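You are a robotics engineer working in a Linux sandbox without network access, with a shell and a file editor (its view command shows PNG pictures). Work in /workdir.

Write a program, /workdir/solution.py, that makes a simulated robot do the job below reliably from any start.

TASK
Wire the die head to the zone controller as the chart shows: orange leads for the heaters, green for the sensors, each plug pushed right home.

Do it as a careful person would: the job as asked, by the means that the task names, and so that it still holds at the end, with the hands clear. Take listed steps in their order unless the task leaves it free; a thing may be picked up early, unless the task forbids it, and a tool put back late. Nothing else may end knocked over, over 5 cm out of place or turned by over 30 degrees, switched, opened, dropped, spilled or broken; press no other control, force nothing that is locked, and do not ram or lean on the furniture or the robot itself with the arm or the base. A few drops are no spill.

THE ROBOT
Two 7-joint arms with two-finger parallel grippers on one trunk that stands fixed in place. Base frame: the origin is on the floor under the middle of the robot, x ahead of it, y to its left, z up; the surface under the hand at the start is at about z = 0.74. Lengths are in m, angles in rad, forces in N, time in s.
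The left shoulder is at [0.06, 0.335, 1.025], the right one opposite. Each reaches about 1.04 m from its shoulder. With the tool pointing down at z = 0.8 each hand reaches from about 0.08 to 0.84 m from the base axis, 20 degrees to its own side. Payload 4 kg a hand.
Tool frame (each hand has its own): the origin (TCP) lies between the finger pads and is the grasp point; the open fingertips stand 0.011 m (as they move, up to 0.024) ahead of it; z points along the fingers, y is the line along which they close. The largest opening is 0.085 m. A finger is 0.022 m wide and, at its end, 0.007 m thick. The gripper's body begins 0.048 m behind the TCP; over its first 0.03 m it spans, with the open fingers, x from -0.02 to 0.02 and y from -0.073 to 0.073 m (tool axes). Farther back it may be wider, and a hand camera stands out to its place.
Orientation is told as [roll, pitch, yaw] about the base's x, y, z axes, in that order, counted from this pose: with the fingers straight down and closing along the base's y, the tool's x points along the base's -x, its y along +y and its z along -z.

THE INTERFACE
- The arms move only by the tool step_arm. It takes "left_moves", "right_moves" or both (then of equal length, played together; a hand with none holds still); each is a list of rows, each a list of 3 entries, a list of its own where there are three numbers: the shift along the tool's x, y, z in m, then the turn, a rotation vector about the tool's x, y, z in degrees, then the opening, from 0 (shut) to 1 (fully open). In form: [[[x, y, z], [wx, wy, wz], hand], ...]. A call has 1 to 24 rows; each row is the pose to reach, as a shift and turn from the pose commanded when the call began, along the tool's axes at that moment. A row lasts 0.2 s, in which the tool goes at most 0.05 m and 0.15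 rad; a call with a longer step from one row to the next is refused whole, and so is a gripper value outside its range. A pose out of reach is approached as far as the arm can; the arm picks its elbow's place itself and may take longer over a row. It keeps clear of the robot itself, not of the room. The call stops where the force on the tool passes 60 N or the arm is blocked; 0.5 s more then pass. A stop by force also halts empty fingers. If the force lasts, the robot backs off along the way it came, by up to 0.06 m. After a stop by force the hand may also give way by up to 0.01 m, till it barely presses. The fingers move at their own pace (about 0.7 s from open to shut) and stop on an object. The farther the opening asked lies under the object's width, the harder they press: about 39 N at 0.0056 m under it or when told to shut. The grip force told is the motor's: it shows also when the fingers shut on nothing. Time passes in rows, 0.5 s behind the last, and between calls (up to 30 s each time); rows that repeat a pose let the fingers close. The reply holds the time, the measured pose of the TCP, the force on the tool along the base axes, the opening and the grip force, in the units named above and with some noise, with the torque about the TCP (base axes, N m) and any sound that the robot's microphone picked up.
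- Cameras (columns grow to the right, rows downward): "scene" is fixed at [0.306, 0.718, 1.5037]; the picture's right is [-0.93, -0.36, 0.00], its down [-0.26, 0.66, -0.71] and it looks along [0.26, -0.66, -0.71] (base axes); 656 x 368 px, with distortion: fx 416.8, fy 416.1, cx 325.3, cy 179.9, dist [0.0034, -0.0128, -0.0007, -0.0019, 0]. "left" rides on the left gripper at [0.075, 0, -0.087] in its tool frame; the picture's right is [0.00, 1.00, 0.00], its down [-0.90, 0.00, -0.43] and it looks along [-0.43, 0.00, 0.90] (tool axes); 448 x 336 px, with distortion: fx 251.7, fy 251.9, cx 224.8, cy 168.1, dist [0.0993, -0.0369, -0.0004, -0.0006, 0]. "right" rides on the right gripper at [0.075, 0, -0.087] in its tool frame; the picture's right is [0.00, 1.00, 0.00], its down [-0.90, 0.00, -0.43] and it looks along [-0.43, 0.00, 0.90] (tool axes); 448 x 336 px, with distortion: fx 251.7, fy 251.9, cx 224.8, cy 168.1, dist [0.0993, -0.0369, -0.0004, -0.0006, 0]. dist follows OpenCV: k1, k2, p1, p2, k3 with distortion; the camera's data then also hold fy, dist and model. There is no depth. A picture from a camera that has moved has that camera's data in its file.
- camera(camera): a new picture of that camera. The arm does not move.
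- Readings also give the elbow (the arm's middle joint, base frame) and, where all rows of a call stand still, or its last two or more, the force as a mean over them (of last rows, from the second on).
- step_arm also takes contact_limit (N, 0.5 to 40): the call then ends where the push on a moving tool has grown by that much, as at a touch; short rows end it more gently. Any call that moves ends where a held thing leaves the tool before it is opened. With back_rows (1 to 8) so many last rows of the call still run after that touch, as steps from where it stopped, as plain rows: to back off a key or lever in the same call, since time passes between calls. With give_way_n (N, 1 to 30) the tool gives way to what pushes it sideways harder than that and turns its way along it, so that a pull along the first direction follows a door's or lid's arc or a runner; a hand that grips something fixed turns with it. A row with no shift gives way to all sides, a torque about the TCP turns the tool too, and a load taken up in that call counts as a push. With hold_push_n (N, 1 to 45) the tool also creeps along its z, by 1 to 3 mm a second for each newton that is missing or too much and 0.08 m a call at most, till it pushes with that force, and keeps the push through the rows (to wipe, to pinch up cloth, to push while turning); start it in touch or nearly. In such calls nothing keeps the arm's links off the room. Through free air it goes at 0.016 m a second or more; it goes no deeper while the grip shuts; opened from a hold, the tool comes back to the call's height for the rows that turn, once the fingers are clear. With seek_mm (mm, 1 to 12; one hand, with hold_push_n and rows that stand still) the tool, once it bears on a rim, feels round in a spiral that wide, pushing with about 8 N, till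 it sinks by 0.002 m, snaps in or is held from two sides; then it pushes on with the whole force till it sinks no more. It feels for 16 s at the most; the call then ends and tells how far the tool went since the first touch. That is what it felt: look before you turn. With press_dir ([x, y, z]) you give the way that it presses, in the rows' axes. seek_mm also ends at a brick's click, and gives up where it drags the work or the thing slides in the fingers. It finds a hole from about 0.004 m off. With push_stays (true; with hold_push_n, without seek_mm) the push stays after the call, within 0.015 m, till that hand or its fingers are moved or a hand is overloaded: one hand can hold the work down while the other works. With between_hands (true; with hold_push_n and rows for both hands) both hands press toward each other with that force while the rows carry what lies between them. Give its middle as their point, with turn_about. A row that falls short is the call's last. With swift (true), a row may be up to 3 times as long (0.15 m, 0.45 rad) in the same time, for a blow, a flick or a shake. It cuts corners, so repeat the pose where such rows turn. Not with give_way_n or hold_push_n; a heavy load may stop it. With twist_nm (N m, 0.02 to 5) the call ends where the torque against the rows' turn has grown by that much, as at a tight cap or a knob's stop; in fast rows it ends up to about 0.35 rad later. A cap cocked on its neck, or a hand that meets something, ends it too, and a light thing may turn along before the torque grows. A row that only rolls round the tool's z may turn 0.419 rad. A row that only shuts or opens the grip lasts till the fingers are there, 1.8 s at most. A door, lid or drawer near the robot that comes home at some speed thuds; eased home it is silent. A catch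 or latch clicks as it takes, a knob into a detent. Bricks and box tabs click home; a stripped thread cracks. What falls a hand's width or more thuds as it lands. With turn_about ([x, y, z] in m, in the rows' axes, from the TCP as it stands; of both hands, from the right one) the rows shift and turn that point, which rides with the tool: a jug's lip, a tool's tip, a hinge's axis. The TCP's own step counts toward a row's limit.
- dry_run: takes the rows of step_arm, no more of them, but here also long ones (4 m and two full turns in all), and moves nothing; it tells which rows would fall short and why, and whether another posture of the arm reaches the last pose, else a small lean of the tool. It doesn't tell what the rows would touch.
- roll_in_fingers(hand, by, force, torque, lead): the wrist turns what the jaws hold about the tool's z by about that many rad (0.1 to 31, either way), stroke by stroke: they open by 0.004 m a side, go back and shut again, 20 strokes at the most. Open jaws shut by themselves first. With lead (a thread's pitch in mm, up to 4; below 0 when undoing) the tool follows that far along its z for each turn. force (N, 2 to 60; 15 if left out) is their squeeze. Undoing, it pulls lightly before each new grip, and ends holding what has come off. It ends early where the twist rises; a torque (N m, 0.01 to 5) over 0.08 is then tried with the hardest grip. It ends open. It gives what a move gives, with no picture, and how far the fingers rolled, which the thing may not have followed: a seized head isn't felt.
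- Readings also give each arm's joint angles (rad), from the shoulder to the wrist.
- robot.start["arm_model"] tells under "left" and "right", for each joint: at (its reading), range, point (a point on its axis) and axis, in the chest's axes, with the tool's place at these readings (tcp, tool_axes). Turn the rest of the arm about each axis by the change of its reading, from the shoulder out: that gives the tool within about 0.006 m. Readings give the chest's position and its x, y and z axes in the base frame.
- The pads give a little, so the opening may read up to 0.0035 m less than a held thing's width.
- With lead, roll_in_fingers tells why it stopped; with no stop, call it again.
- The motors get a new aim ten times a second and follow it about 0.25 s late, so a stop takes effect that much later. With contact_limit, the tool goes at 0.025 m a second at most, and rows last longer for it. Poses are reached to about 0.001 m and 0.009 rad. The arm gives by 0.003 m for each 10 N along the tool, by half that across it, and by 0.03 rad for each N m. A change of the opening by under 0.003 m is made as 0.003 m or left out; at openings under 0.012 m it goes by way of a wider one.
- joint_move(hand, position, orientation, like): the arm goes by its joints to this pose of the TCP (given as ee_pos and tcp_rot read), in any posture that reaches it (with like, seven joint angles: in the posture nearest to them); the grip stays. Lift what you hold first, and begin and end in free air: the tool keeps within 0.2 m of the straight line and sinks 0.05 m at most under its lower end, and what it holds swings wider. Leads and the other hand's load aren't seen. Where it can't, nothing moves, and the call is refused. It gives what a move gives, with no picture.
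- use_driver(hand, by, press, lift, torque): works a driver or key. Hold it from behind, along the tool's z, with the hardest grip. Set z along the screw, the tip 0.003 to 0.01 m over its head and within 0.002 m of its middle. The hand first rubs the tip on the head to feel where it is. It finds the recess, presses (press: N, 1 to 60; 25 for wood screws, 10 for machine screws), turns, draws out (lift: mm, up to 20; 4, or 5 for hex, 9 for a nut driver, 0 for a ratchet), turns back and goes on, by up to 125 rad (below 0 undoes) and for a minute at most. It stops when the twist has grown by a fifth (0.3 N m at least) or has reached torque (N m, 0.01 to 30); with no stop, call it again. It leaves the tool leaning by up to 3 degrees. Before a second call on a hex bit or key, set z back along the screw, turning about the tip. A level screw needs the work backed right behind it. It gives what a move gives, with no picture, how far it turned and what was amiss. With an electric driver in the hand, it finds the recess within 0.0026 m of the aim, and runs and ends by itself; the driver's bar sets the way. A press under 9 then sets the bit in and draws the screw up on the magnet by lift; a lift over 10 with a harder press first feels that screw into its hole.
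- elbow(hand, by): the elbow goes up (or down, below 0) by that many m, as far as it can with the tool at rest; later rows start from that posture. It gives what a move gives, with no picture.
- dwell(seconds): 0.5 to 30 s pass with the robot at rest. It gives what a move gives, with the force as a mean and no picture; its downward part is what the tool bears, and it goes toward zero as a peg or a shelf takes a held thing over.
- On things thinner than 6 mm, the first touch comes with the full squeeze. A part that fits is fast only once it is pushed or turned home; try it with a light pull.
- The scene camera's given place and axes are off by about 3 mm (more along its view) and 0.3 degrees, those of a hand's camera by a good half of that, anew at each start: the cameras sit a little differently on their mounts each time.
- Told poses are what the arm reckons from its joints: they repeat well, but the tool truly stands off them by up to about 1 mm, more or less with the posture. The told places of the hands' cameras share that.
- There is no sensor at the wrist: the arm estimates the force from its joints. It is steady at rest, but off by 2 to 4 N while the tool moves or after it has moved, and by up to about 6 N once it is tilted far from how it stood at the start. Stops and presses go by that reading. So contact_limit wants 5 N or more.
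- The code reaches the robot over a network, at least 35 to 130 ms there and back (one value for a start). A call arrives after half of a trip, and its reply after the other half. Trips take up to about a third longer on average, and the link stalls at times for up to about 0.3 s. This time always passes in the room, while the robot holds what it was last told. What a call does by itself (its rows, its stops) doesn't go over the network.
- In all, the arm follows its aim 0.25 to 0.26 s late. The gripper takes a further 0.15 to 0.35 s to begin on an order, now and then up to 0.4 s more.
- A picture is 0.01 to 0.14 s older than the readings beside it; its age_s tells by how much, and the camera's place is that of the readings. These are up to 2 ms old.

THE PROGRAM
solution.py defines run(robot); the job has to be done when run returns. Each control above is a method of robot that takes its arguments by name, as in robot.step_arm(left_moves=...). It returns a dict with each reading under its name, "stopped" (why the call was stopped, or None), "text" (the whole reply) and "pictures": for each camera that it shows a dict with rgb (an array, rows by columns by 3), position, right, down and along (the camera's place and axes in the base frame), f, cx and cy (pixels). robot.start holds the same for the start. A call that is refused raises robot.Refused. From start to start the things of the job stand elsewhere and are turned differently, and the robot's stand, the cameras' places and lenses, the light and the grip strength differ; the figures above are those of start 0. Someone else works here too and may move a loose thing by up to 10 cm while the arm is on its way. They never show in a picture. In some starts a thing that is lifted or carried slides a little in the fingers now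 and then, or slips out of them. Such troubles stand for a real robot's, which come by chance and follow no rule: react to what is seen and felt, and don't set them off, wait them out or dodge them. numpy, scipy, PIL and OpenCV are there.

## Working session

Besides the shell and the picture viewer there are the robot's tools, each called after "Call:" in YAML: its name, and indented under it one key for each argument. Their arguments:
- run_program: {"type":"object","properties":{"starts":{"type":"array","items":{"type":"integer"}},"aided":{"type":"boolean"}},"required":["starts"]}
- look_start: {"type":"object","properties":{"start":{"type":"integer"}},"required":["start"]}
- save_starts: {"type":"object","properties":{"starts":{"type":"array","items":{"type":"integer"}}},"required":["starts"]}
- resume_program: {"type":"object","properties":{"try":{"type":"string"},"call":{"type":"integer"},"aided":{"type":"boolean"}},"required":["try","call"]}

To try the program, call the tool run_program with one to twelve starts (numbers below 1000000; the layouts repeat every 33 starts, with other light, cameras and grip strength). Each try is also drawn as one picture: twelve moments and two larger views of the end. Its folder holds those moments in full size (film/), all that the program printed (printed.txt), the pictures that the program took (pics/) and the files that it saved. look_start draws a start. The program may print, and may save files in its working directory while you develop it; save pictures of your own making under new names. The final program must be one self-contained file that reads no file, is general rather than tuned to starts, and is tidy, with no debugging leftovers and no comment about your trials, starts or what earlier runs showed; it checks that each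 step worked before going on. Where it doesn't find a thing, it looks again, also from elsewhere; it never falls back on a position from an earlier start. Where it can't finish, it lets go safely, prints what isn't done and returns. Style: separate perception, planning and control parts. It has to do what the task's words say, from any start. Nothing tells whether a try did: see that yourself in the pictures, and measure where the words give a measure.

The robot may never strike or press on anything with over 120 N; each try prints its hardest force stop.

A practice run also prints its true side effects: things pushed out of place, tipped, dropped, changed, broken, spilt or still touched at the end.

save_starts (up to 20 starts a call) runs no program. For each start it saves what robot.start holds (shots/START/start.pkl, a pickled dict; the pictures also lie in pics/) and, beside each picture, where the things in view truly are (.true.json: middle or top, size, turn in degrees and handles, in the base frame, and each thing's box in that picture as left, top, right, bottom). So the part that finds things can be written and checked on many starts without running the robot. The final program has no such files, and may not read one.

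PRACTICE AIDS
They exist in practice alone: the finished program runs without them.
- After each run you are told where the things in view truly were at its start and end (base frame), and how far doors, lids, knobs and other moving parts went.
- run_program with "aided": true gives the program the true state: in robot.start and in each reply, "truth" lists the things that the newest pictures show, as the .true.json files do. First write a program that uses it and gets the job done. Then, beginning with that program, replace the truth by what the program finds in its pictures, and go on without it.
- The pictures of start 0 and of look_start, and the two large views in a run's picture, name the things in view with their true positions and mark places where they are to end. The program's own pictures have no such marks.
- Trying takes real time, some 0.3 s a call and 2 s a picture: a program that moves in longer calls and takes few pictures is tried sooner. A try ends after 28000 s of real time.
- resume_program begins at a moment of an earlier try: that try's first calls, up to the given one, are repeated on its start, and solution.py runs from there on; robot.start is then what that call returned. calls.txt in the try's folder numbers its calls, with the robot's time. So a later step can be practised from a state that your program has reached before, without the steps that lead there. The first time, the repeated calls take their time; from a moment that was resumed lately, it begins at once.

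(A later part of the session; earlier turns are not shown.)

```bash
cd /workdir; cp -r dev/src dev/src_021; cat /tmp/d.sh /tmp/e.sh; grep -n "==\|FAILED\|EXTRA" runs/021_start110/dbg.txt | cut -c1-190
```

```text
#!/bin/bash
# condensed log
grep -v "  push \|  eased\|posture\|pair\|chart\|calib\|changed by as much\|refused" /workdir/runs/$1/dbg.txt | sed -e 's/; the commanded pose is now the measured one//' -e 's/stopped in row [0-9]* ([a-z]* hand): //' -e 's/it sank and bears again, or is held from two sides/sank/' -e 's/np.float[0-9]*//g' -e 's/truth-est//' -e 's/ \+/ /g' -e 's/^\[[0-9]* \(#[0-9]*\)\]/\1/' -e 's/\(\.[0-9][0-9]\)[0-9][0-9]\([] ]\)/\1\2/g' | grep -v "down\|sank\|snap$" | cut -c1-170
#!/bin/bash
# only the unusual
/tmp/d.sh $1 | grep -v " held\|shut 0.0[12][0-9]*$\| aim 0.[01]\|pushed.* 1$\|touch \[ [0-9]\.\| in \[.* 1$" | sed -e 's/heater/H/;s/sensor/S/;s/== plug //;s/ lean / /;s/entry \[0. 0.\] //;s/risk 0.00 //'
12:[61 #30] == plug 11 sensor [-0.072 -0.022] 11 -> [-0.258 -0.06 ] left lean 12 entry [0. 0.]  risk 0.00 cost 1.50
16:[112 #57] == plug 8 sensor [-0.105  0.172] 20 -> [-0.188  0.21 ] right lean 12 entry [0. 0.]  risk 0.00 cost 2.12
21:[159 #84] == plug 0 heater [-0.057  0.233] -8 -> 6 left lean 12 entry [0. 0.]  risk 0.00 cost 0.49
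32:[219 #124] == plug 3 heater [-0.042  0.318] 27 -> 2 left lean 12 entry [0. 0.]  risk 0.00 cost -7.01
43:[270 #163] == plug 7 sensor [-0.055 -0.106] 12 -> [-0.258 -0.15 ] left lean 12 entry [0. 0.]  risk 0.00 cost 2.02
48:[323 #190] == plug 1 heater [-0.125  0.109] 9 -> 0 left lean 12 entry [0. 0.]  risk 0.00 cost 0.51
60:[392 #227] == plug 2 heater [-0.113  0.021] 10 -> [-0.304  0.006] right lean 3 entry [  0. -45.] CORD risk 0.32 cost -4.99
65:[437 #253] == plug 2 heater [-0.263 -0.009] -19 -> 8 right lean 12 entry [0. 0.]  risk 0.00 cost -6.86
77:[499 #295] == plug 11 sensor [-0.244 -0.045] 32 -> 3 left lean 12 entry [0. 0.]  risk 0.00 cost 0.50
90:[577 #333] == plug 7 sensor [-0.244 -0.158] -71 -> 7 left lean 12 entry [0. 0.]  risk 1.00 cost -3.65
102:[653 #373] == plug 4 heater [-0.097 -0.231] 27 -> 10 right lean 12 entry [0. 0.]  risk 0.00 cost 0.64
113:[706 #413] == plug 5 heater [-0.134 -0.15 ] 16 -> 4 left lean 12 entry [0. 0.]  risk 0.00 cost -6.98
124:[765 #452] == plug 10 sensor [-0.037 -0.353] -53 -> [-0.084 -0.3  ] right lean 0 entry [0. 0.] PIN risk 0.30 cost 2.20
130:[818 #479] == plug 10 sensor [-0.09  -0.338] -54 -> [-0.114 -0.244] right lean 22 entry [-30.   0.] CORD risk 0.15 cost 3.19
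134:[847 #486] FAILED
135:[857 #496] == plug 6 sensor [-0.136  0.251] 38 -> [-0.319  0.216] left lean 3 entry [0. 0.] CORD risk 0.00 cost 3.38
140:[907 #520] == plug 6 sensor [-0.282  0.242] 41 -> 1 right lean 33 entry [0. 0.]  risk 0.00 cost 0.97
152:[994 #561] == plug 8 sensor [-0.121  0.196] 88 -> 9 right lean 12 entry [0. 0.]  risk 2.00 cost -0.34
163:[1046 #583] FAILED
165:[1055 #593] == plug 8 sensor [-0.128  0.157] 92 -> 9 right lean 12 entry [0. 0.]  risk 1.21 cost -3.00
169:[1079 #604] FAILED
170:[1089 #614] == plug 8 sensor [-0.129  0.153] 95 -> [-0.157  0.022] left lean 22 entry [ 0. 25.] CORD risk 0.24 cost -1.17
174:[1116 #625] FAILED
175:[1125 #635] == plug 8 sensor [-0.129  0.153] 95 -> [-0.206  0.234] left lean 0 entry [-30. -25.] PIN risk 0.60 cost -1.55
179:[1152 #647] FAILED
181:[1161 #657] == plug 8 sensor [-0.117  0.148] 95 -> [-0.212  0.189] left lean 33 entry [-60. -25.]  risk 1.07 cost 0.53
186:[1220 #686] == plug 8 sensor [-0.195  0.153] 124 -> [-0.25  0.  ] right lean 12 entry [0. 0.]  risk 0.00 cost -3.60
191:[1272 #713] == plug 8 sensor [-0.236 -0.015] 168 -> [-0.247  0.141] right lean 33 entry [  0. -25.]  risk 0.94 cost 0.33
195:[1295 #720] FAILED
196:[1303 #730] == plug 8 sensor [-0.234 -0.016] 172 -> [-0.204  0.122] left lean 12 entry [-15.   0.] PIN risk 0.38 cost -1.75
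200:[1329 #742] FAILED
201:[1336 #752] == plug 8 sensor [-0.234 -0.009] 173 -> [-0.247  0.141] right lean 33 entry [ 0. 25.]  risk 0.56 cost 0.83
205:[1361 #759] FAILED
206:[1368 #769] == plug 10 sensor [-0.086 -0.343] -64 -> [-0.13  -0.216] right lean 3 entry [0. 0.] CORD risk 0.00 cost 2.77
210:[1411 #793] == plug 8 sensor [-0.233 -0.007] 174 -> [-0.247  0.141] right lean 33 entry [ 0. 25.]  risk 0.60 cost 2.41
214:[1444 #805] FAILED
216:[1452 #815] == plug 10 sensor [-0.103 -0.275] -65 -> [-0.189 -0.18 ] right lean 0 entry [0. 0.] PIN risk 0.30 cost 3.98
221:[1508 #843] == plug 9 sensor [-0.104 -0.377] -59 -> 11 right lean 12 entry [0. 0.]  risk 0.00 cost 0.64
233:[1565 #882] == plug 10 sensor [-0.176 -0.223] 3 -> [-0.224 -0.36 ] right lean 0 entry [0. 0.] PIN risk 1.30 cost -0.65
237:[1589 #893] FAILED
238:[1596 #903] == plug 10 sensor [-0.173 -0.223] 7 -> 5 left lean 12 entry [0. 0.]  risk 2.00 cost -0.06
242:[1621 #914] FAILED
243:[1629 #924] == plug 10 sensor [-0.168 -0.226] 10 -> [-0.224 -0.36 ] right lean 0 entry [0. 0.] PIN risk 1.21 cost 0.72
247:[1653 #935] FAILED
248:[1661 #945] == plug 10 sensor [-0.168 -0.22 ] 9 -> [-0.224 -0.36 ] right lean 0 entry [0. 0.] PIN risk 0.77 cost 1.35
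252:[1684 #956] FAILED
253:[1692 #966] == plug 8 sensor [-0.233  0.   ] 173 -> [-0.247  0.141] right lean 33 entry [ 0. 25.]  risk 0.23 cost 1.84
257:[1720 #978] FAILED
259:[1727 #988] == plug 8 sensor [-0.232  0.007] 169 -> [-0.241  0.174] left lean 0 entry [-15.   0.] PIN risk 1.60 cost 1.94
263:[1752 #1000] FAILED
264:[1760 #1010] == plug 10 sensor [-0.167 -0.214] 9 -> 5 left lean 12 entry [0. 0.]  risk 2.00 cost 2.62
268:[1788 #1022] FAILED
```

```bash
cd /workdir; cat dev/src/60_plan.py
```

```text
# ----------------------------------------------------------------------------------------------------------------------
# Planning
# ----------------------------------------------------------------------------------------------------------------------

LEANS = np.radians([12.0, 22.0, 33.0])
SPARE_OPENING = 0.014
THUMB_OPENING = 0.011
EASY_SPAN, WIDEST_SPAN = 0.8 * CORD_LENGTH, 0.87 * CORD_LENGTH
SHIFT_COST, MOST_PREPARING_COST = 1.8, 3.4
PULL_TURNS, PULL_LENGTHS = (-1.4, -1.0, -0.6, -0.3, 0.0, 0.3, 0.6, 1.0, 1.4), (0.07, 0.11, 0.15, 0.2)
# Where the fingers may come down, ahead of and beside the place where they are to shut.
ENTRIES = ([(ahead, 0.0) for ahead in (0.0, -0.015, 0.02, -0.03, 0.035, -0.045, -0.06, -0.08, -0.1)]
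           + list(itertools.product((0.0, -0.03, -0.06), (-0.025, 0.025, -0.045, 0.045))))


@dataclass(eq=False)
class Grip:
    """A way to take hold of a plug or its cord.

    The tool comes down at `entry` from its pose, slides in under any cords that hang there, and shuts on `width`.
    """
    tool: Pose
    entry: np.ndarray
    width: float
    risk: float

    @property
    def cost(self):
        return np.interp(self.risk, (0.0, 0.35, 0.5, 1.2, 2.0, 100.0), (0.0, 0.7, 2.2, 3.6, 6.5, 200.0))

    @property
    def is_on_cord(self):
        return self.width == CORD_WIDTH

    def way_in(self):
        entry = self.tool.shifted(self.entry)
        return [entry.backed(0.09), entry.backed(0.02), entry, self.tool.shifted(self.entry[2] * UP), self.tool]

    def way_out(self):
        entry = self.tool.shifted(self.entry * (1, 1, 0) + 0.005 * UP)
        return [self.tool.shifted(0.005 * UP), entry, entry.backed(0.04)]


@dataclass(eq=False)
class Move:
    """A hand takes a plug into `socket` or, with none, to a better place on the table. The tool lets go at `end`."""
    plug: Plug
    hand: str
    grip: Grip
    end: Pose
    socket: Socket
    cost: float


def pinch_pose(place, yaw, lean, width, floor):
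    """The tool pose that has this place between the pads, with the fingertips just clear of the floor."""
    axes = tool_axes(yaw, lean)
    ahead = fingertip_depth(width) - (place[2] - floor - 0.0012 - 0.011 * abs(np.sin(lean))) / np.cos(lean)
    return Pose(place - ahead * axes[:, 2], axes)


def upright_size(kind, pose):
    """A plug's width and height as it lies."""
    size = 2 * kind.half_width, 2 * kind.half_height
    return size[::-1] if is_on_edge(pose) else size


def body_pinch(kind, pose, lean, yaw=0.0):
    """The tool pose that holds a plug just behind its middle, so that the fingers stay clear of the panel."""
    width, height = upright_size(kind, pose)
    place = pose.to_base([-0.004, 0.0, 0.0])
    return pinch_pose(place, pose.yaw + yaw, lean + pose.pitch * np.cos(yaw), width, place[2] - height / 2)


def thumb_pose(socket, way_out, lean):
    """The tool pose in which the fingertips, astride the boot, touch the back of a plug in this socket."""
    axes = tool_axes(socket.pose.yaw, lean)
    back = socket.plug_pose(way_out).to_base([-socket.kind.half_length, 0.0, -0.002])
    return Pose(back - axes @ (-0.011, 0.0, fingertip_depth(THUMB_OPENING)), axes)


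def strain(hand, *tools):
    """The cost of reaching these tool poses in turn: small in the middle of the arm's range and very large beyond it."""
    cost = 0.0
    for tool, yaw in zip(tools, np.abs(np.unwrap([wrapped(tool.yaw + np.pi) for tool in tools]))):
        stretch = np.linalg.norm(tool.backed(0.31).position - SHOULDER[hand])
        cost += (0.3 * stretch + 2 * max(0.0, stretch - 0.66) + 200 * max(0.0, stretch - 0.725)
                 + tool.lean * (0.3 + 20 * max(0.0, 0.49 - stretch)) + 0.1 * yaw + 10 * max(0.0, yaw - 2.2))
    return cost


def carried(tool, pose, goal):
    """Where the tool is once it has carried what it holds from `pose` to `goal`."""
    return goal.times(pose.inverse()).times(tool)


class Surroundings:
    """What a hand has to mind near one plug: the boxes, the other plugs and the other cords.

    `coming` gives a weight to each socket whose cord may be hung up before this plug's turn.
    """

    def __init__(self, bench, plug, coming=None):
        self.table_z, self.coming = bench.table_z, coming or {}
        self.solids = np.concatenate([bench.box_points] + [other.surface() for other in bench.plugs if other.socket])
        self.is_pinned = bench.is_pinned(plug)
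        others = [other for other in bench.loose_plugs() if other is not plug]
        alike, unlike = [np.concatenate([bench.cords[kind], *[other.cord for other in others if other.kind is kind]])
                         for kind in (plug.kind, plug.kind.other)]
        self.cords = np.concatenate([alike[cKDTree(plug.cord[:26]).query(alike)[0] > 0.009], unlike])
        self.cords_from_above = cKDTree(self.cords[:, :2])
        # Just behind a seated plug, its cord can't give way.
        roots = [self.cords[np.linalg.norm(self.cords - other.pose.position, axis=1) < 0.055]
                 for other in bench.plugs if other.socket]
        self.plugs = np.concatenate([np.zeros((0, 3)), *[root[root[:, 2] > self.table_z + 0.03] for root in roots],
                                     *[other.surface() for other in others]])

    def risk(self, tool, opening, cords):
        """0 where the hand has room, 1 where it meets a cord, more where it meets a plug or a box."""
        return (np.clip((0.006 - gripper_gap(tool, opening, cords)) / 0.006, 0.0, 1.0)
                + 2 * np.clip((0.003 - gripper_gap(tool, opening, self.plugs)) / 0.004, 0.0, 1.0)
                + 100 * (gripper_gap(tool, opening, self.solids) < 0.004))

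    def drag(self, start, end):
        """How far shut fingers that go along the table between these places would drag a cord that hangs there."""
        way = (end - start)[:2]
        along, across, _ = Pose(start, turned(np.arctan2(way[1], way[0]))).to_local(self.cords).T
        heights = self.cords[:, 2] - self.table_z
        met = np.sort(along[(along > 0.005) & (heights > 0.008) & (np.abs(across) < 0.012 + 0.3 * heights)])
        return max(0.0, np.linalg.norm(way) + 0.02 - met[4]) if len(met) > 4 else 0.0

    def crossings(self, start, end):
        """How many cords lie across the straight way between these places."""
        way = np.linspace(start[:2], end[:2], int(np.linalg.norm(end - start) / 0.004))[6:]
        return ndimage.label(self.cords_from_above.query(way)[0] < 0.006)[1]

    def best_grip(self, tool, width, height):
        """The least risky way in to this tool pose, round a thing of this width and height."""
        opening, grips = width + SPARE_OPENING, []
        if gripper_gap(tool, opening, self.solids) < 0.004:
            return Grip(tool, np.zeros(3), width, 100.0)
        low = self.cords[self.cords[:, 2] < self.table_z + height + 0.002]
        for ahead, beside in ENTRIES:
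            slide = np.hypot(ahead, beside)
            risk = 5 * slide + 0.1 * (beside != 0)
            if risk < min((grip.risk for grip in grips), default=np.inf):
                entry = turned(tool.yaw + np.pi) @ (ahead, beside, height + 0.003 if beside else 0.005)
                on_the_way = max(self.risk(tool.shifted(share * entry), opening, low) for share in (0.0, 0.5))
                risk += self.risk(tool.shifted(entry), opening, self.cords) + (1 + 15 * slide) * on_the_way
                grips.append(Grip(tool, entry, width, risk))
        return min(grips, key=lambda grip: grip.risk)


def body_grips(plug, surroundings, yaw=0.0):
    grips = [surroundings.best_grip(body_pinch(plug.kind, plug.pose, lean, yaw), *upright_size(plug.kind, plug.pose))
             for lean in LEANS]
    return [replace(grip, risk=grip.risk + surroundings.is_pinned) for grip in grips]


def pin_grips(plug, surroundings):
    """Grips on the pins, which may stand clear where another plug touches the body."""
    kind, pose = plug.kind, plug.pose
    if is_on_edge(pose) or pose.pitch:
        return []
    place, width = pose.to_base([kind.half_length + kind.pin_length, 0.0, 0.0]), 2 * (kind.pins[-1] + kind.pin_radius)
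    tools = [pinch_pose(place, pose.yaw + turn, lean, width, surroundings.table_z)
             for turn, lean in ((0.0, 0.0), (np.pi, 0.0), (np.pi, LEANS[0]))]
    grips = [surroundings.best_grip(tool, width, kind.half_height + kind.pin_radius) for tool in tools]
    return [replace(grip, risk=grip.risk + surroundings.is_pinned + 0.3) for grip in grips]


def cord_grips(plug, surroundings):
    """Grips on the cord behind a plug, the best first, each with the cord's pose and its length from the plug."""
    grips = []
    for index in range(2, min(len(plug.cord) - 2, 24), 3):
        place, way = plug.cord[index], plug.cord[index - 2] - plug.cord[index + 2]
        yaw = np.arctan2(way[1], way[0])
        length = plug.kind.tail_length + np.linalg.norm(np.diff(plug.cord[:index + 1], axis=0), axis=1).sum()
        floor = max(surroundings.table_z - 0.001, place[2] - 0.02)
        for turn, lean in itertools.product((0.0, np.pi), (0.05, LEANS[1])):
            tool = pinch_pose(place, yaw + turn, lean, CORD_WIDTH, floor)
            grip = surroundings.best_grip(tool, CORD_WIDTH, place[2] - floor + CORD_WIDTH / 2)
            if grip.risk < 100:
                grips.append((grip, Pose(np.r_[place[:2], floor], turned(yaw)), length))
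    return sorted(grips, key=lambda entry: entry[0].cost + 3 * entry[2])


def ferry_strain(kind, pose, socket):
    """The least strain with which one hand takes a plug from this pose to the socket."""
    flat = Pose(pose.position, turned(pose.yaw))
    tools = [body_pinch(kind, flat, lean) for lean in LEANS]
    return min(strain(hand, tool, carried(tool, flat, socket.plug_pose())) for hand in HANDS for tool in tools)


def lead_openings(bench, lead, socket):
    """The ways to begin a lead that is to join this socket to its partner.

    Each is a plug, its socket, the strain of taking it there, and the further cost for the whole lead. The first
    plug should not drag its partner along, nor cross it, since the twisted cord would lift the partner.
    """
    openings = []
    for (plug, other), goal in itertools.product(itertools.permutations(lead), (socket, socket.partner)):
        side = np.sign(bench.across(plug.pose) - bench.across(other.pose))
        crossing = np.clip(1.0 - side * (bench.across(goal.pose) - bench.across(other.pose)) / 0.05, 0.0, 1.0)
        ends_twisted = side * (bench.across(goal.pose) - bench.across(goal.partner.pose)) < 0
        drag = max(0.0, goal.plug_pose().distance(other.pose) - EASY_SPAN)
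        ways = plug.pose.distance(goal.pose) ** 2 + other.pose.distance(goal.partner.pose) ** 2
        cost = 4.5 * crossing + 0.4 * ends_twisted + 15 * drag + 2 * ways
        openings.append((plug, goal, min(ferry_strain(plug.kind, plug.pose, goal), 2.5),
                         cost + min(ferry_strain(plug.kind, other.pose, goal.partner), 2.5)))
    return openings


@functools.cache
def hanging_cord(socket):
    """The line along which the cord will hang from this socket to its partner, and down to the table in between."""
    first, second = (end.plug_pose().to_base([-end.kind.tail_length, 0.0, 0.0]) for end in (socket, socket.partner))
    half_span, along = (first - second) / 2, np.sin(np.linspace(-np.pi / 2, np.pi / 2, 61))[:, None]
    bulge = np.sqrt(max(0.0, (0.444 * CORD_LENGTH) ** 2 - half_span @ half_span)) * socket.pose.axes[:, 0]
    return second + (1 + along) * half_span - (1 - along ** 2) ** 0.85 * (bulge + 0.9 * SOCKET_HEIGHT * UP)


def cover(pose, socket):
    """About 1 where the cord of this socket will hang in the way of a hand at this pose; more where it hangs low."""
    cord = hanging_cord(socket)
    nearness = np.clip((0.05 - np.linalg.norm((cord - pose.position)[:, :2], axis=1)) / 0.025, 0.0, 1.0)
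    return np.max(nearness * (0.7 + 0.7 * (socket.pose.position[2] - cord[:, 2]) / SOCKET_HEIGHT))


def hindrance(plug, lead):
    """From 0 to 1, how much another lead that lies on the table is in the way of a hand at this plug."""
    points = np.concatenate([part for other in lead for part in (other.cord, other.surface())])
    opening = upright_size(plug.kind, plug.pose)[0] + SPARE_OPENING
    return np.clip((0.004 - gripper_gap(body_pinch(plug.kind, plug.pose, LEANS[0]), opening, points)) / 0.006, 0.0, 1.0)


def next_connections(bench):
    """The plugs that may go in next, each with its socket and a cost.

    A begun lead is finished first. The others get their sockets and their order so that the plugs have short ways,
    a lead that is in the way of another goes before it, and few finished cords come to hang over those that are left.
    """
    paired = [plug for plug in bench.loose_plugs() if plug.partner]
    leads = [(plug, plug.partner) for plug in paired
             if not plug.partner.socket and bench.across(plug.pose) > bench.across(plug.partner.pose)]
    sockets = bench.sockets[:SOCKET_COUNT]
    free = [socket for socket in sockets if not socket.plug and not socket.partner.plug]
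    openings = {(lead, socket): lead_openings(bench, lead, socket)
                for lead, socket in itertools.product(leads, free) if lead[0].kind is socket.kind}
    covers = {(plug, socket): cover(plug.pose, socket) for plug, socket in itertools.product(paired, sockets)}
    hindrances = {(lead, other): sum(hindrance(plug, other) for plug in lead)
                  for lead, other in itertools.permutations(leads, 2)}

    @functools.cache
    def totals(leads_left, sockets_left):
        """For each lead and socket that may come next, the least cost of all that is left."""
        costs = {}
        for (lead, socket), ways in openings.items():
            if lead in leads_left and socket in sockets_left:
                over = [sum(covers[plug, taken] for taken in sockets if taken not in sockets_left) for plug in lead]
                costs[lead, socket] = (min(first + further for _, _, first, further in ways)
                                       + sum(0.5 * count + 0.4 * count ** 2 for count in over)
                                       + 1.5 * sum(hindrances[lead, other] for other in leads_left - {lead})
                                       + min(totals(leads_left - {lead}, sockets_left - {socket}).values(), default=0))
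        return costs

    begun = [plug for plug in paired if plug.partner.socket]
    connections = [(plug, plug.partner.socket.partner, -7.5) for plug in begun]
    costs = totals(frozenset(leads), frozenset(free))
    for (lead, socket), total in costs.items():
        least = min(further for *_, further in openings[lead, socket])
        cost = 3 * (total - min(costs.values())) + 1.5 * sum(covers[plug, socket] for plug in begun)
        for plug, goal, _, further in openings[lead, socket]:
            is_in_the_way = any(hindrance(other, [plug]) > 0.5 for other in begun)
            connections.append((plug, goal, further - least + (0.3 * cost - 6.5 if is_in_the_way else cost)))
    return connections


def place_cost(bench, plug, socket, surroundings, pose):
    """How awkward it would be to take a plug on from this pose to its socket."""
    span = pose.distance(plug.partner.pose)
    is_twisted = ((bench.across(pose) - bench.across(plug.partner.pose))
                  * (bench.across(socket.pose) - bench.across(socket.partner.pose)) < 0)
    tool = body_pinch(plug.kind, pose, LEANS[0])
    return (2 * pose.distance(plug.pose) + ferry_strain(plug.kind, pose, socket) + 0.3 * is_twisted
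            + 6 * max(0.0, span - EASY_SPAN) + 100 * (span > WIDEST_SPAN)
            + min(surroundings.risk(tool, 2 * plug.kind.half_width + 0.03, surroundings.cords), 3.0)
            + sum(weight * cover(pose, other) for other, weight in surroundings.coming.items())
            + 0.4 * surroundings.crossings(plug.pose.position, pose.position))


def tangling(bench, plug, surroundings, pose):
    """The cost of the plugs and cords over which a plug draws its own cord while it is lifted to this pose."""
    fan = np.float32([plug.pose.position, pose.position, plug.cord[:20][-1]])[:, :2].copy()
    swept = sum(np.clip(1.0 + cv2.pointPolygonTest(fan, other.pose.position[:2], True) / 0.02, 0.0, 1.0)
                for other in bench.loose_plugs() if other is not plug)
    return (swept + 0.8 * surroundings.crossings(plug.pose.position, pose.position)
            + 6 * max(0.0, pose.distance(plug.pose) - 0.2))


def pulling_moves(bench, plug, socket, surroundings):
    """Moves that draw an awkwardly lying plug along the table by its cord."""
    moves = []
    for grip, cord, length in cord_grips(plug, surroundings)[:10]:
        pulls = []
        for turn, distance in itertools.product(PULL_TURNS, PULL_LENGTHS):
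            way = heading(cord.yaw + turn)
            goal = Pose(np.r_[(cord.position - distance * way)[:2], bench.table_z + 0.004], turned(cord.yaw + turn))
            end = carried(grip.tool, cord, goal)
            if (bench.middle.to_local(goal.position)[0] > -0.32
                    and gripper_gap(end, FULL_OPENING / 2, surroundings.solids) > 0.01
                    and goal.distance(plug.partner.pose) + length < WIDEST_SPAN + 0.04):
                pose = lying_pose(plug.kind, goal.position + length * way, goal.yaw, bench.table_z)
                cost = 0.3 * abs(turn) + 16 * surroundings.drag(grip.way_out()[1].position, end.position)
                pulls.append((cost + place_cost(bench, plug, socket, surroundings, pose), end))
        for hand in HANDS if pulls else ():
            cost, end = min(((cost + strain(hand, grip.tool, end), end) for cost, end in pulls), key=lambda way: way[0])
            moves.append(Move(plug, hand, grip, end, None, cost + grip.cost + 0.4 + 3 * length))
    return moves


def relaying_moves(bench, plug, socket, surroundings):
    """Moves that lift an awkwardly lying plug to a better place. One that stands on edge is tipped over there."""
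    grid = itertools.product(np.arange(-0.25, -0.1, 0.035), np.arange(-0.45, 0.46, 0.03))
    poses = [lying_pose(plug.kind, bench.middle.to_base([x, y, 0.0]), bench.middle.yaw, bench.table_z) for x, y in grid]
    least_way = 0.04 + 0.05 * min(plug.times_shifted, 2)
    places = [(place_cost(bench, plug, socket, surroundings, pose) + tangling(bench, plug, surroundings, pose), pose)
              for pose in poses if pose.distance(plug.pose) > least_way]
    places = sorted(places, key=lambda place: place[0])[:20]
    held = Pose(plug.pose.position, turned(plug.pose.yaw, plug.pose.pitch))
    roll, rise = (0.78 * (-1) ** plug.times_shifted, 0.02) if is_on_edge(plug.pose) else (0.0, 0.0)
    moves = []
    for grip in body_grips(plug, surroundings) + body_grips(plug, surroundings, np.pi) + pin_grips(plug, surroundings):
        ends = [(cost + 0.3 * abs(yaw),
                 carried(grip.tool, held, Pose(pose.position + rise * UP, turned(pose.yaw + yaw, roll=roll))))
                for (cost, pose), yaw in itertools.product(places, (0.0, -1.2, 1.2))]
        for hand in HANDS if grip.risk < 100 else ():
            cost, end = min(((cost + strain(hand, grip.tool, end), end) for cost, end in ends), key=lambda way: way[0])
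            moves.append(Move(plug, hand, grip, end, None, cost + grip.cost))
    return moves


def connecting_moves(plug, socket, surroundings):
    held = Pose(plug.pose.position, turned(plug.pose.yaw, plug.pose.pitch))
    moves = []
    for grip, hand in itertools.product([] if is_on_edge(plug.pose) else body_grips(plug, surroundings), HANDS):
        end = carried(grip.tool, held, socket.plug_pose())
        moves.append(Move(plug, hand, grip, end, socket, grip.cost + strain(hand, grip.tool, end)))
    return moves


def preparing_moves(bench, move, connections):
    """Safe shifts of the plugs that would be hard to get at once this move has hung up its cord."""
    pair = move.socket, move.socket.partner
    moves = []
    for plug in bench.loose_plugs():
        if plug is move.plug or not plug.partner or not plug.is_seen or plug.failed_grips or plug.times_shifted > 1:
            continue
        if plug is move.plug.partner:
            socket, surroundings = move.socket.partner, Surroundings(bench, plug)
            is_at_stake = min(grip.risk for grip in body_grips(plug, surroundings)) > 0.3
        else:
            socket = next((goal for other, goal, _ in connections if other is plug and goal not in pair), None)
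            later = [other for other in bench.sockets[:SOCKET_COUNT]
                     if not other.plug and socket not in (other, other.partner)]
            surroundings = Surroundings(bench, plug, {**dict.fromkeys(later, 0.4), move.socket: 3.0})
            is_at_stake = socket and cover(plug.pose, move.socket) > 0.55
        if is_at_stake:
            moves += pulling_moves(bench, plug, socket, surroundings) + relaying_moves(bench, plug, socket, surroundings)
    return [move for move in moves if move.grip.risk < 0.35 and move.cost < MOST_PREPARING_COST]


def plan_moves(bench):
    """The sensible next moves, the most promising first."""
    connections, moves = sorted(next_connections(bench), key=lambda connection: connection[2]), []
    for plug, socket, order_cost in connections:
        if len(moves) > 12 and order_cost + 0.3 > min(move.cost for move in moves):
            break
        surroundings = Surroundings(bench, plug)
        options = connecting_moves(plug, socket, surroundings)
        if plug.failed_grips or min((move.cost for move in options), default=np.inf) > SHIFT_COST:
            options += relaying_moves(bench, plug, socket, surroundings)
            if plug.failed_grips or not options or not is_on_edge(plug.pose):
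                options += pulling_moves(bench, plug, socket, surroundings)
        for move in options:
            alike = sum(0.8 + 0.5 * (np.linalg.norm(failed.entry - move.grip.entry) < 0.01)
                        for failed in plug.failed_grips if failed.tool.distance(move.grip.tool) < 0.02)
            move.cost += order_cost + alike + 0.2 * len(plug.failed_grips) + 3 * (not plug.is_seen)
            move.cost += 0.6 * alike if move.socket else 0.5 * min(plug.times_shifted, 2)
        moves += options
    moves = sorted((move for move in moves if move.cost < 20), key=lambda move: move.cost)
    if moves and moves[0].socket:
        return sorted(preparing_moves(bench, moves[0], connections), key=lambda move: move.cost)[:6] + moves
    return moves


def easiest_push(socket):
    """The hand and the lean with which a plug in this socket is most easily pushed."""
    return min(itertools.product(HANDS, LEANS), key=lambda way: strain(way[0], thumb_pose(socket, 0.0, way[1])))


def lifted(bench, tool):
    """The pose above this one at which a plug is carried, in front of the boxes."""
    too_far = max(0.0, bench.middle.to_local(tool.position)[0] + 0.06)
    return tool.shifted((bench.table_z + 0.115 - tool.position[2]) * UP - too_far * bench.middle.axes[:, 0])


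def route(bench, move):
    """The tool poses by which a move takes what it holds to just short of its end."""
    way_out = move.grip.way_out()
    if move.grip.is_on_cord:
        return [*way_out[:2], move.end.shifted(0.012 * UP)]
    if move.socket:
        over_end = move.end.shifted(0.08 * UP - 0.035 * move.socket.pose.axes[:, 0])
        return [*way_out, lifted(bench, way_out[-1]), over_end]
    return [*way_out, lifted(bench, way_out[-1]), lifted(bench, move.end), move.end.shifted(0.02 * UP)]


def survey_stations(bench, stations):
    """For each camera place (x, y, z, lean) on the left, the tool poses of the two hands, mirrored about the middle."""
    return [{hand: [bench.middle.times(camera_at([x, SIDE[hand] * y, z], np.radians(lean)))] for hand in HANDS}
            for x, y, z, lean in stations]
```

```bash
cd /workdir; cat dev/src/75_handle.py
```

```text
# ----------------------------------------------------------------------------------------------------------------------
# Control: handling a plug
# ----------------------------------------------------------------------------------------------------------------------

class Handling:
    """One hand's work on one plug. `held` is the plug's pose in the tool's frame."""

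    MOST_TUG = 8.0
    SPIRALS = (5, 10)
    FIRM_PUSH, HELD_PUSHES, HARD_PUSHES = (21.0,), (21.0, 23.0), (21.0, 27.0, 34.0)
    # How far short of home a plug may seem to be with its pins in the holes: after a push, and at the first touch.
    PINS_IN, PINS_PERHAPS_IN = 0.0085, 0.011
    CATCH_DEPTH = 0.005

    def __init__(self, arms, bench, hand, plug):
        self.arms, self.bench, self.hand, self.plug = arms, bench, hand, plug
        self.held = None

    @property
    def tool(self):
        return self.arms.tool(self.hand)

    def go(self, *stops, pace=0.045, **options):
        return self.arms.move({self.hand: list(stops)}, pace, **options)

    def tool_for(self, pose):
        return pose.times(self.held.inverse())

    def carry_out(self, move):
        """Makes the move. Tells whether it worked; either way the hand ends empty and clear of the table."""
        if not self.aim(move) or not self.take(move):
            return False
        if self.carry(move):
            if not move.socket:
                self.plug.pose = carried(self.plug.pose, move.grip.tool, move.end)
                self.plug.times_shifted += 1
                self.put_down(move.end)
                return True
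            if self.insert(move.socket):
                return True
        self.put_back(move.grip)
        return False

    def aim(self, move):
        """Looks at the plug or its cord from close by and sets the grip right. Tells whether it is worth trying."""
        plug, over = self.plug, move.grip.tool.backed(0.09)
        self.arms.asked_opening[self.hand] = move.grip.width + SPARE_OPENING
        if not self.go(over.shifted(0.06 * UP), over):
            return False
        view = self.arms.look(self.hand)
        if move.grip.is_on_cord:
            beside = cord_beside(view, plug.kind, move.grip.tool)
            debug("cord aim", beside)  #DBG
            move.grip.tool = move.grip.tool.shifted((beside or 0.0) * move.grip.tool.axes[:, 1])
            return beside is not None or bool(plug.failed_grips)
        note("aim", [plug.kind, plug.pose])  #DBG
        self.bench.hide_fixtures(view)
        seen = sight_closely(view, plug.kind, plug.pose, self.bench.table_z)
        debug("aim", round(seen.misfit, 2), round(seen.pose.distance(plug.pose) * 1000, 1), round(np.degrees(seen.pose.angle(plug.pose))), versus(plug.kind, seen.pose))  #DBG
        if seen.misfit > 0.45:
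            return bool(plug.failed_grips)
        is_as_planned = seen.pose.distance(plug.pose) < 0.01 and seen.pose.angle(plug.pose) < 0.3
        move.grip.tool = carried(move.grip.tool, plug.pose, seen.pose)
        plug.pose = plug.close_pose = seen.pose
        return is_as_planned

    def take(self, move):
        """Slides in round the plug or its cord and shuts. Backs out again unless it is well held."""
        arms, hand, grip = self.arms, self.hand, move.grip
        above, near, entry, across, bottom = grip.way_in()
        if self.go(above, near) and arms.feel(hand, [entry, across]):
            arms.feel(hand, [bottom])
        debug("down", ((self.tool.position - bottom.position) * 1000).round(1))  #DBG
        if self.tool.distance(bottom) < 0.0045:
            arms.set_opening(hand, 0.0)
            debug("shut", arms.opening(hand))  #DBG
            # A plug that is hard to get at may be shifted even when it is held askew.
            spare = 0.006 if self.plug.failed_grips and not grip.is_on_cord else 0.002
            if self.note_hold() if move.socket else self.is_holding(grip.width, spare):
                return True
            arms.set_opening(hand, grip.width + SPARE_OPENING)
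        self.withdraw()
        return False

    def is_holding(self, width, spare=0.002):
        return -0.0036 < self.arms.opening(self.hand) - width < spare

    def note_hold(self):
        """Works out how the plug sits now that the fingers have centred it. Tells whether it is well held."""
        tool, pose = self.tool, self.plug.pose
        self.held = Pose(tool.to_local(pose.position) * (1, 0, 1), tool.axes.T @ turned(tool.yaw + np.pi, pose.pitch))
        if not self.check_hold():
            return False
        if lowest_point(self.plug.kind, pose) < self.bench.table_z + 0.001:
            # The camera can't tell how far off the plug is, but the table under it can.
            sight = self.held.position - CAMERA_ON_TOOL
            rise = self.bench.table_z - lowest_point(self.plug.kind, tool.times(self.held))
            debug("CORRECT", round(rise * 1000, 1)) if abs(rise) > 0.0005 else None  #DBG
            self.held = self.held.shifted(sight * rise / (tool.axes @ sight)[2])
        return True

    def check_hold(self):
        """Notes how far the plug has slid or tipped in the fingers. Tells whether it is still well held."""
        if not self.is_holding(2 * self.plug.kind.half_width):
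            return False
        view = self.arms.look(self.hand)
        note("held", [self.plug.kind, self.held])  #DBG
        self.held = fit_held_plug(view, self.plug.kind, self.held) or self.held
        return -0.014 < self.held.position[0] < 0.005

    def carry(self, move):
        """Follows the move's route slowly, and gives up where a cord that is caught tugs at the hand."""
        first, *stops = route(self.bench, move)
        self.go(first)
        idle = self.arms.force(self.hand)
        for stop in stops:
            for _ in range(3):
                if self.tool.distance(stop) < 0.002 or self.go(stop, pace=0.025, contact_limit=self.MOST_TUG):
                    break
                debug("TUG", (self.arms.force(self.hand) - idle).round(1))  #DBG
                if np.linalg.norm(self.arms.force(self.hand) - idle) > 0.75 * self.MOST_TUG:
                    return False
            else:
                return False
        return True

    def aimed(self, socket):
        """The socket, set sideways by as much as the plugs that have gone home so far showed the camera to be off."""
        errors = self.arms.side_errors[self.hand] or sum(self.arms.side_errors.values(), []) or [0.0]
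        return replace(socket, pose=socket.pose.shifted(np.median(errors) * socket.pose.axes[:, 1]))

    def offset(self, socket):
        """How far the held plug is short of home, to the left of it and above it."""
        return socket.plug_pose().to_local(self.tool.times(self.held).position) * (-1, 1, 1)

    def insert(self, socket):
        """Pushes the plug home. Lets go, and tells so, only once the socket holds it."""
        arms, aimed = self.arms, self.aimed(socket)
        for spiral in self.SPIRALS:
            if not self.check_hold() or not self.present(aimed):
                break
            snaps = arms.snaps
            if self.enter(aimed, spiral):
                socket.plug, self.plug.socket, self.plug.pose = self.plug, socket, socket.plug_pose()
                short, beside, _ = self.offset(socket)
                debug("in", (self.offset(socket) * 1000).round(1), arms.snaps - snaps)  #DBG
                self.let_go()
                if arms.snaps > snaps:
                    arms.side_errors[self.hand].append(beside)
                else:
                    self.push_from_behind(socket, max(short, self.CATCH_DEPTH), max(self.tool.lean, LEANS[0]))
                self.withdraw()
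                return True
            clear = self.tool.shifted(-0.025 * socket.pose.axes[:, 0])
            self.go(clear, clear.shifted(0.07 * UP), pace=0.01)
        self.go(lifted(self.bench, self.tool), pace=0.025)
        return False

    def enter(self, socket, spiral):
        """Touches the socket, feels round for its holes if need be, and pushes. Tells whether the pins are in."""
        arms, hand, inward = self.arms, self.hand, socket.pose.axes[:, 0]
        idle, snaps = arms.force(hand), arms.snaps

        def press(forces):
            arms.push(hand, inward, self.tool_for(socket.pose).axes, idle, self.offset(socket)[0] + 0.004, forces)

        def is_in():
            short, *beside = self.offset(socket)
            return arms.snaps > snaps or -0.003 < short < self.PINS_IN and np.linalg.norm(beside) < 0.0045

        arms.feel(hand, [self.tool_for(socket.plug_pose())], limit=7.0, pace=0.002)
        debug("touch", (self.offset(socket) * 1000).round(1), (arms.force(hand) - idle).round(0))  #DBG
        if self.offset(socket)[0] < self.PINS_PERHAPS_IN:
            press(self.FIRM_PUSH)
        if not is_in():
            arms.seek(hand, inward, spiral)
            debug("SEEK", spiral, (self.offset(socket) * 1000).round(1), arms.snaps - snaps)  #DBG
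            press(self.FIRM_PUSH)
        if arms.snaps == snaps and is_in():
            press(self.HELD_PUSHES)
        return (arms.snaps > snaps or self.check_hold()) and is_in()

    def present(self, socket):
        """Brings the pins to just in front of the holes, unless the hand would meet the panel with this hold."""
        gap = gripper_gap(self.tool_for(socket.plug_pose(0.006)), self.arms.opening(self.hand), self.bench.box_points)
        start = self.tool_for(socket.plug_pose(0.018))
        return (gap > 0.001 and self.go(self.tool_for(socket.plug_pose(0.022)).shifted(0.02 * UP), pace=0.025)
                and self.arms.feel(self.hand, [start], limit=12.0)
                and (self.tool.distance(start) < 0.0007 or self.go(start, pace=0.01)))

    def push_from_behind(self, socket, way_out, lean):
        """From just above, sets the fingertips behind a plug that stands out of its socket and pushes it home."""
        arms, hand, inward = self.arms, self.hand, socket.pose.axes[:, 0]
        behind = thumb_pose(self.aimed(socket), way_out + 0.004, lean)
        self.go(self.tool.backed(0.025), behind.backed(0.02), pace=0.02)
        arms.set_opening(hand, THUMB_OPENING)
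        idle = arms.force(hand)
        arms.feel(hand, [behind])
        debug("THUMB", socket.name, round(way_out * 1000, 1), ((self.tool.position - behind.position) * 1000).round(1), arms.opening(hand))  #DBG
        if self.tool.distance(behind) < 0.004:
            is_easy = way_out < 0.6 * self.CATCH_DEPTH and not socket.extra_pushes
            arms.push(hand, inward, behind.axes, idle, way_out + 0.008, self.FIRM_PUSH if is_easy else self.HARD_PUSHES)
            self.go(self.tool.shifted(-0.003 * inward))
        socket.extra_pushes += 1

    def push_again(self, socket, way_out, lean):
        """Comes down on a plug that is in its socket, but not right home, and pushes it in."""
        self.arms.asked_opening[self.hand] = THUMB_OPENING + 0.004
        behind = thumb_pose(socket, way_out + 0.004, lean)
        self.go(behind.backed(0.06).shifted(0.06 * UP), behind.backed(0.03))
        self.push_from_behind(socket, way_out, lean)
        self.withdraw()

    def put_back(self, grip):
        """Lays down what the fingers still hold. A hand that is still low goes back, to slacken what it has caught."""
        if self.arms.opening(self.hand) < 0.001:
            if not grip.is_on_cord:
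                self.plug.pose = Pose(np.r_[self.tool.position[:2], self.plug.pose.position[2]], self.plug.pose.axes)
            self.withdraw()
        elif self.tool.position[2] < grip.tool.position[2] + 0.025:
            halfway = self.tool.toward(grip.tool, 0.5)
            self.put_down(halfway.shifted((grip.tool.position[2] - halfway.position[2]) * UP))
        else:
            spot = grip.tool.shifted(grip.entry * (1, 1, 0))
            is_far = np.linalg.norm((self.tool.position - spot.position)[:2]) > 0.07
            self.go(*[lifted(self.bench, spot)] * int(is_far), spot.backed(0.02), pace=0.03)
            self.put_down(spot)

    def put_down(self, tool):
        self.arms.feel(self.hand, [tool.shifted(0.0005 * UP)])
        self.let_go()
        self.withdraw()

    def let_go(self):
        self.arms.set_opening(self.hand, self.arms.opening(self.hand) + 0.012)

    def withdraw(self):
        """Draws the empty hand up. It rises toward the panels, as that slackens a cord that clings to the fingers."""
        bench, inward = self.bench, self.bench.middle.axes[:, 0]
        self.go(self.tool.backed(0.03), pace=0.025)
        for _ in range(3):
            tool, opening = self.tool, self.arms.opening(self.hand)
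            room = next((way for way in (0.04, 0.02, 0.0)
                         if gripper_gap(tool.shifted(way * inward), opening, bench.box_points) > 0.015), -0.02)
            over = tool.shifted(room * inward + (bench.table_z + 0.125 - tool.position[2]) * UP)
            if self.go(over, over.shifted(0.07 * UP - 0.05 * inward), pace=0.025, contact_limit=6.0):
                return
            debug("CLING", self.arms.force(self.hand), self.tool.position)  #DBG
```

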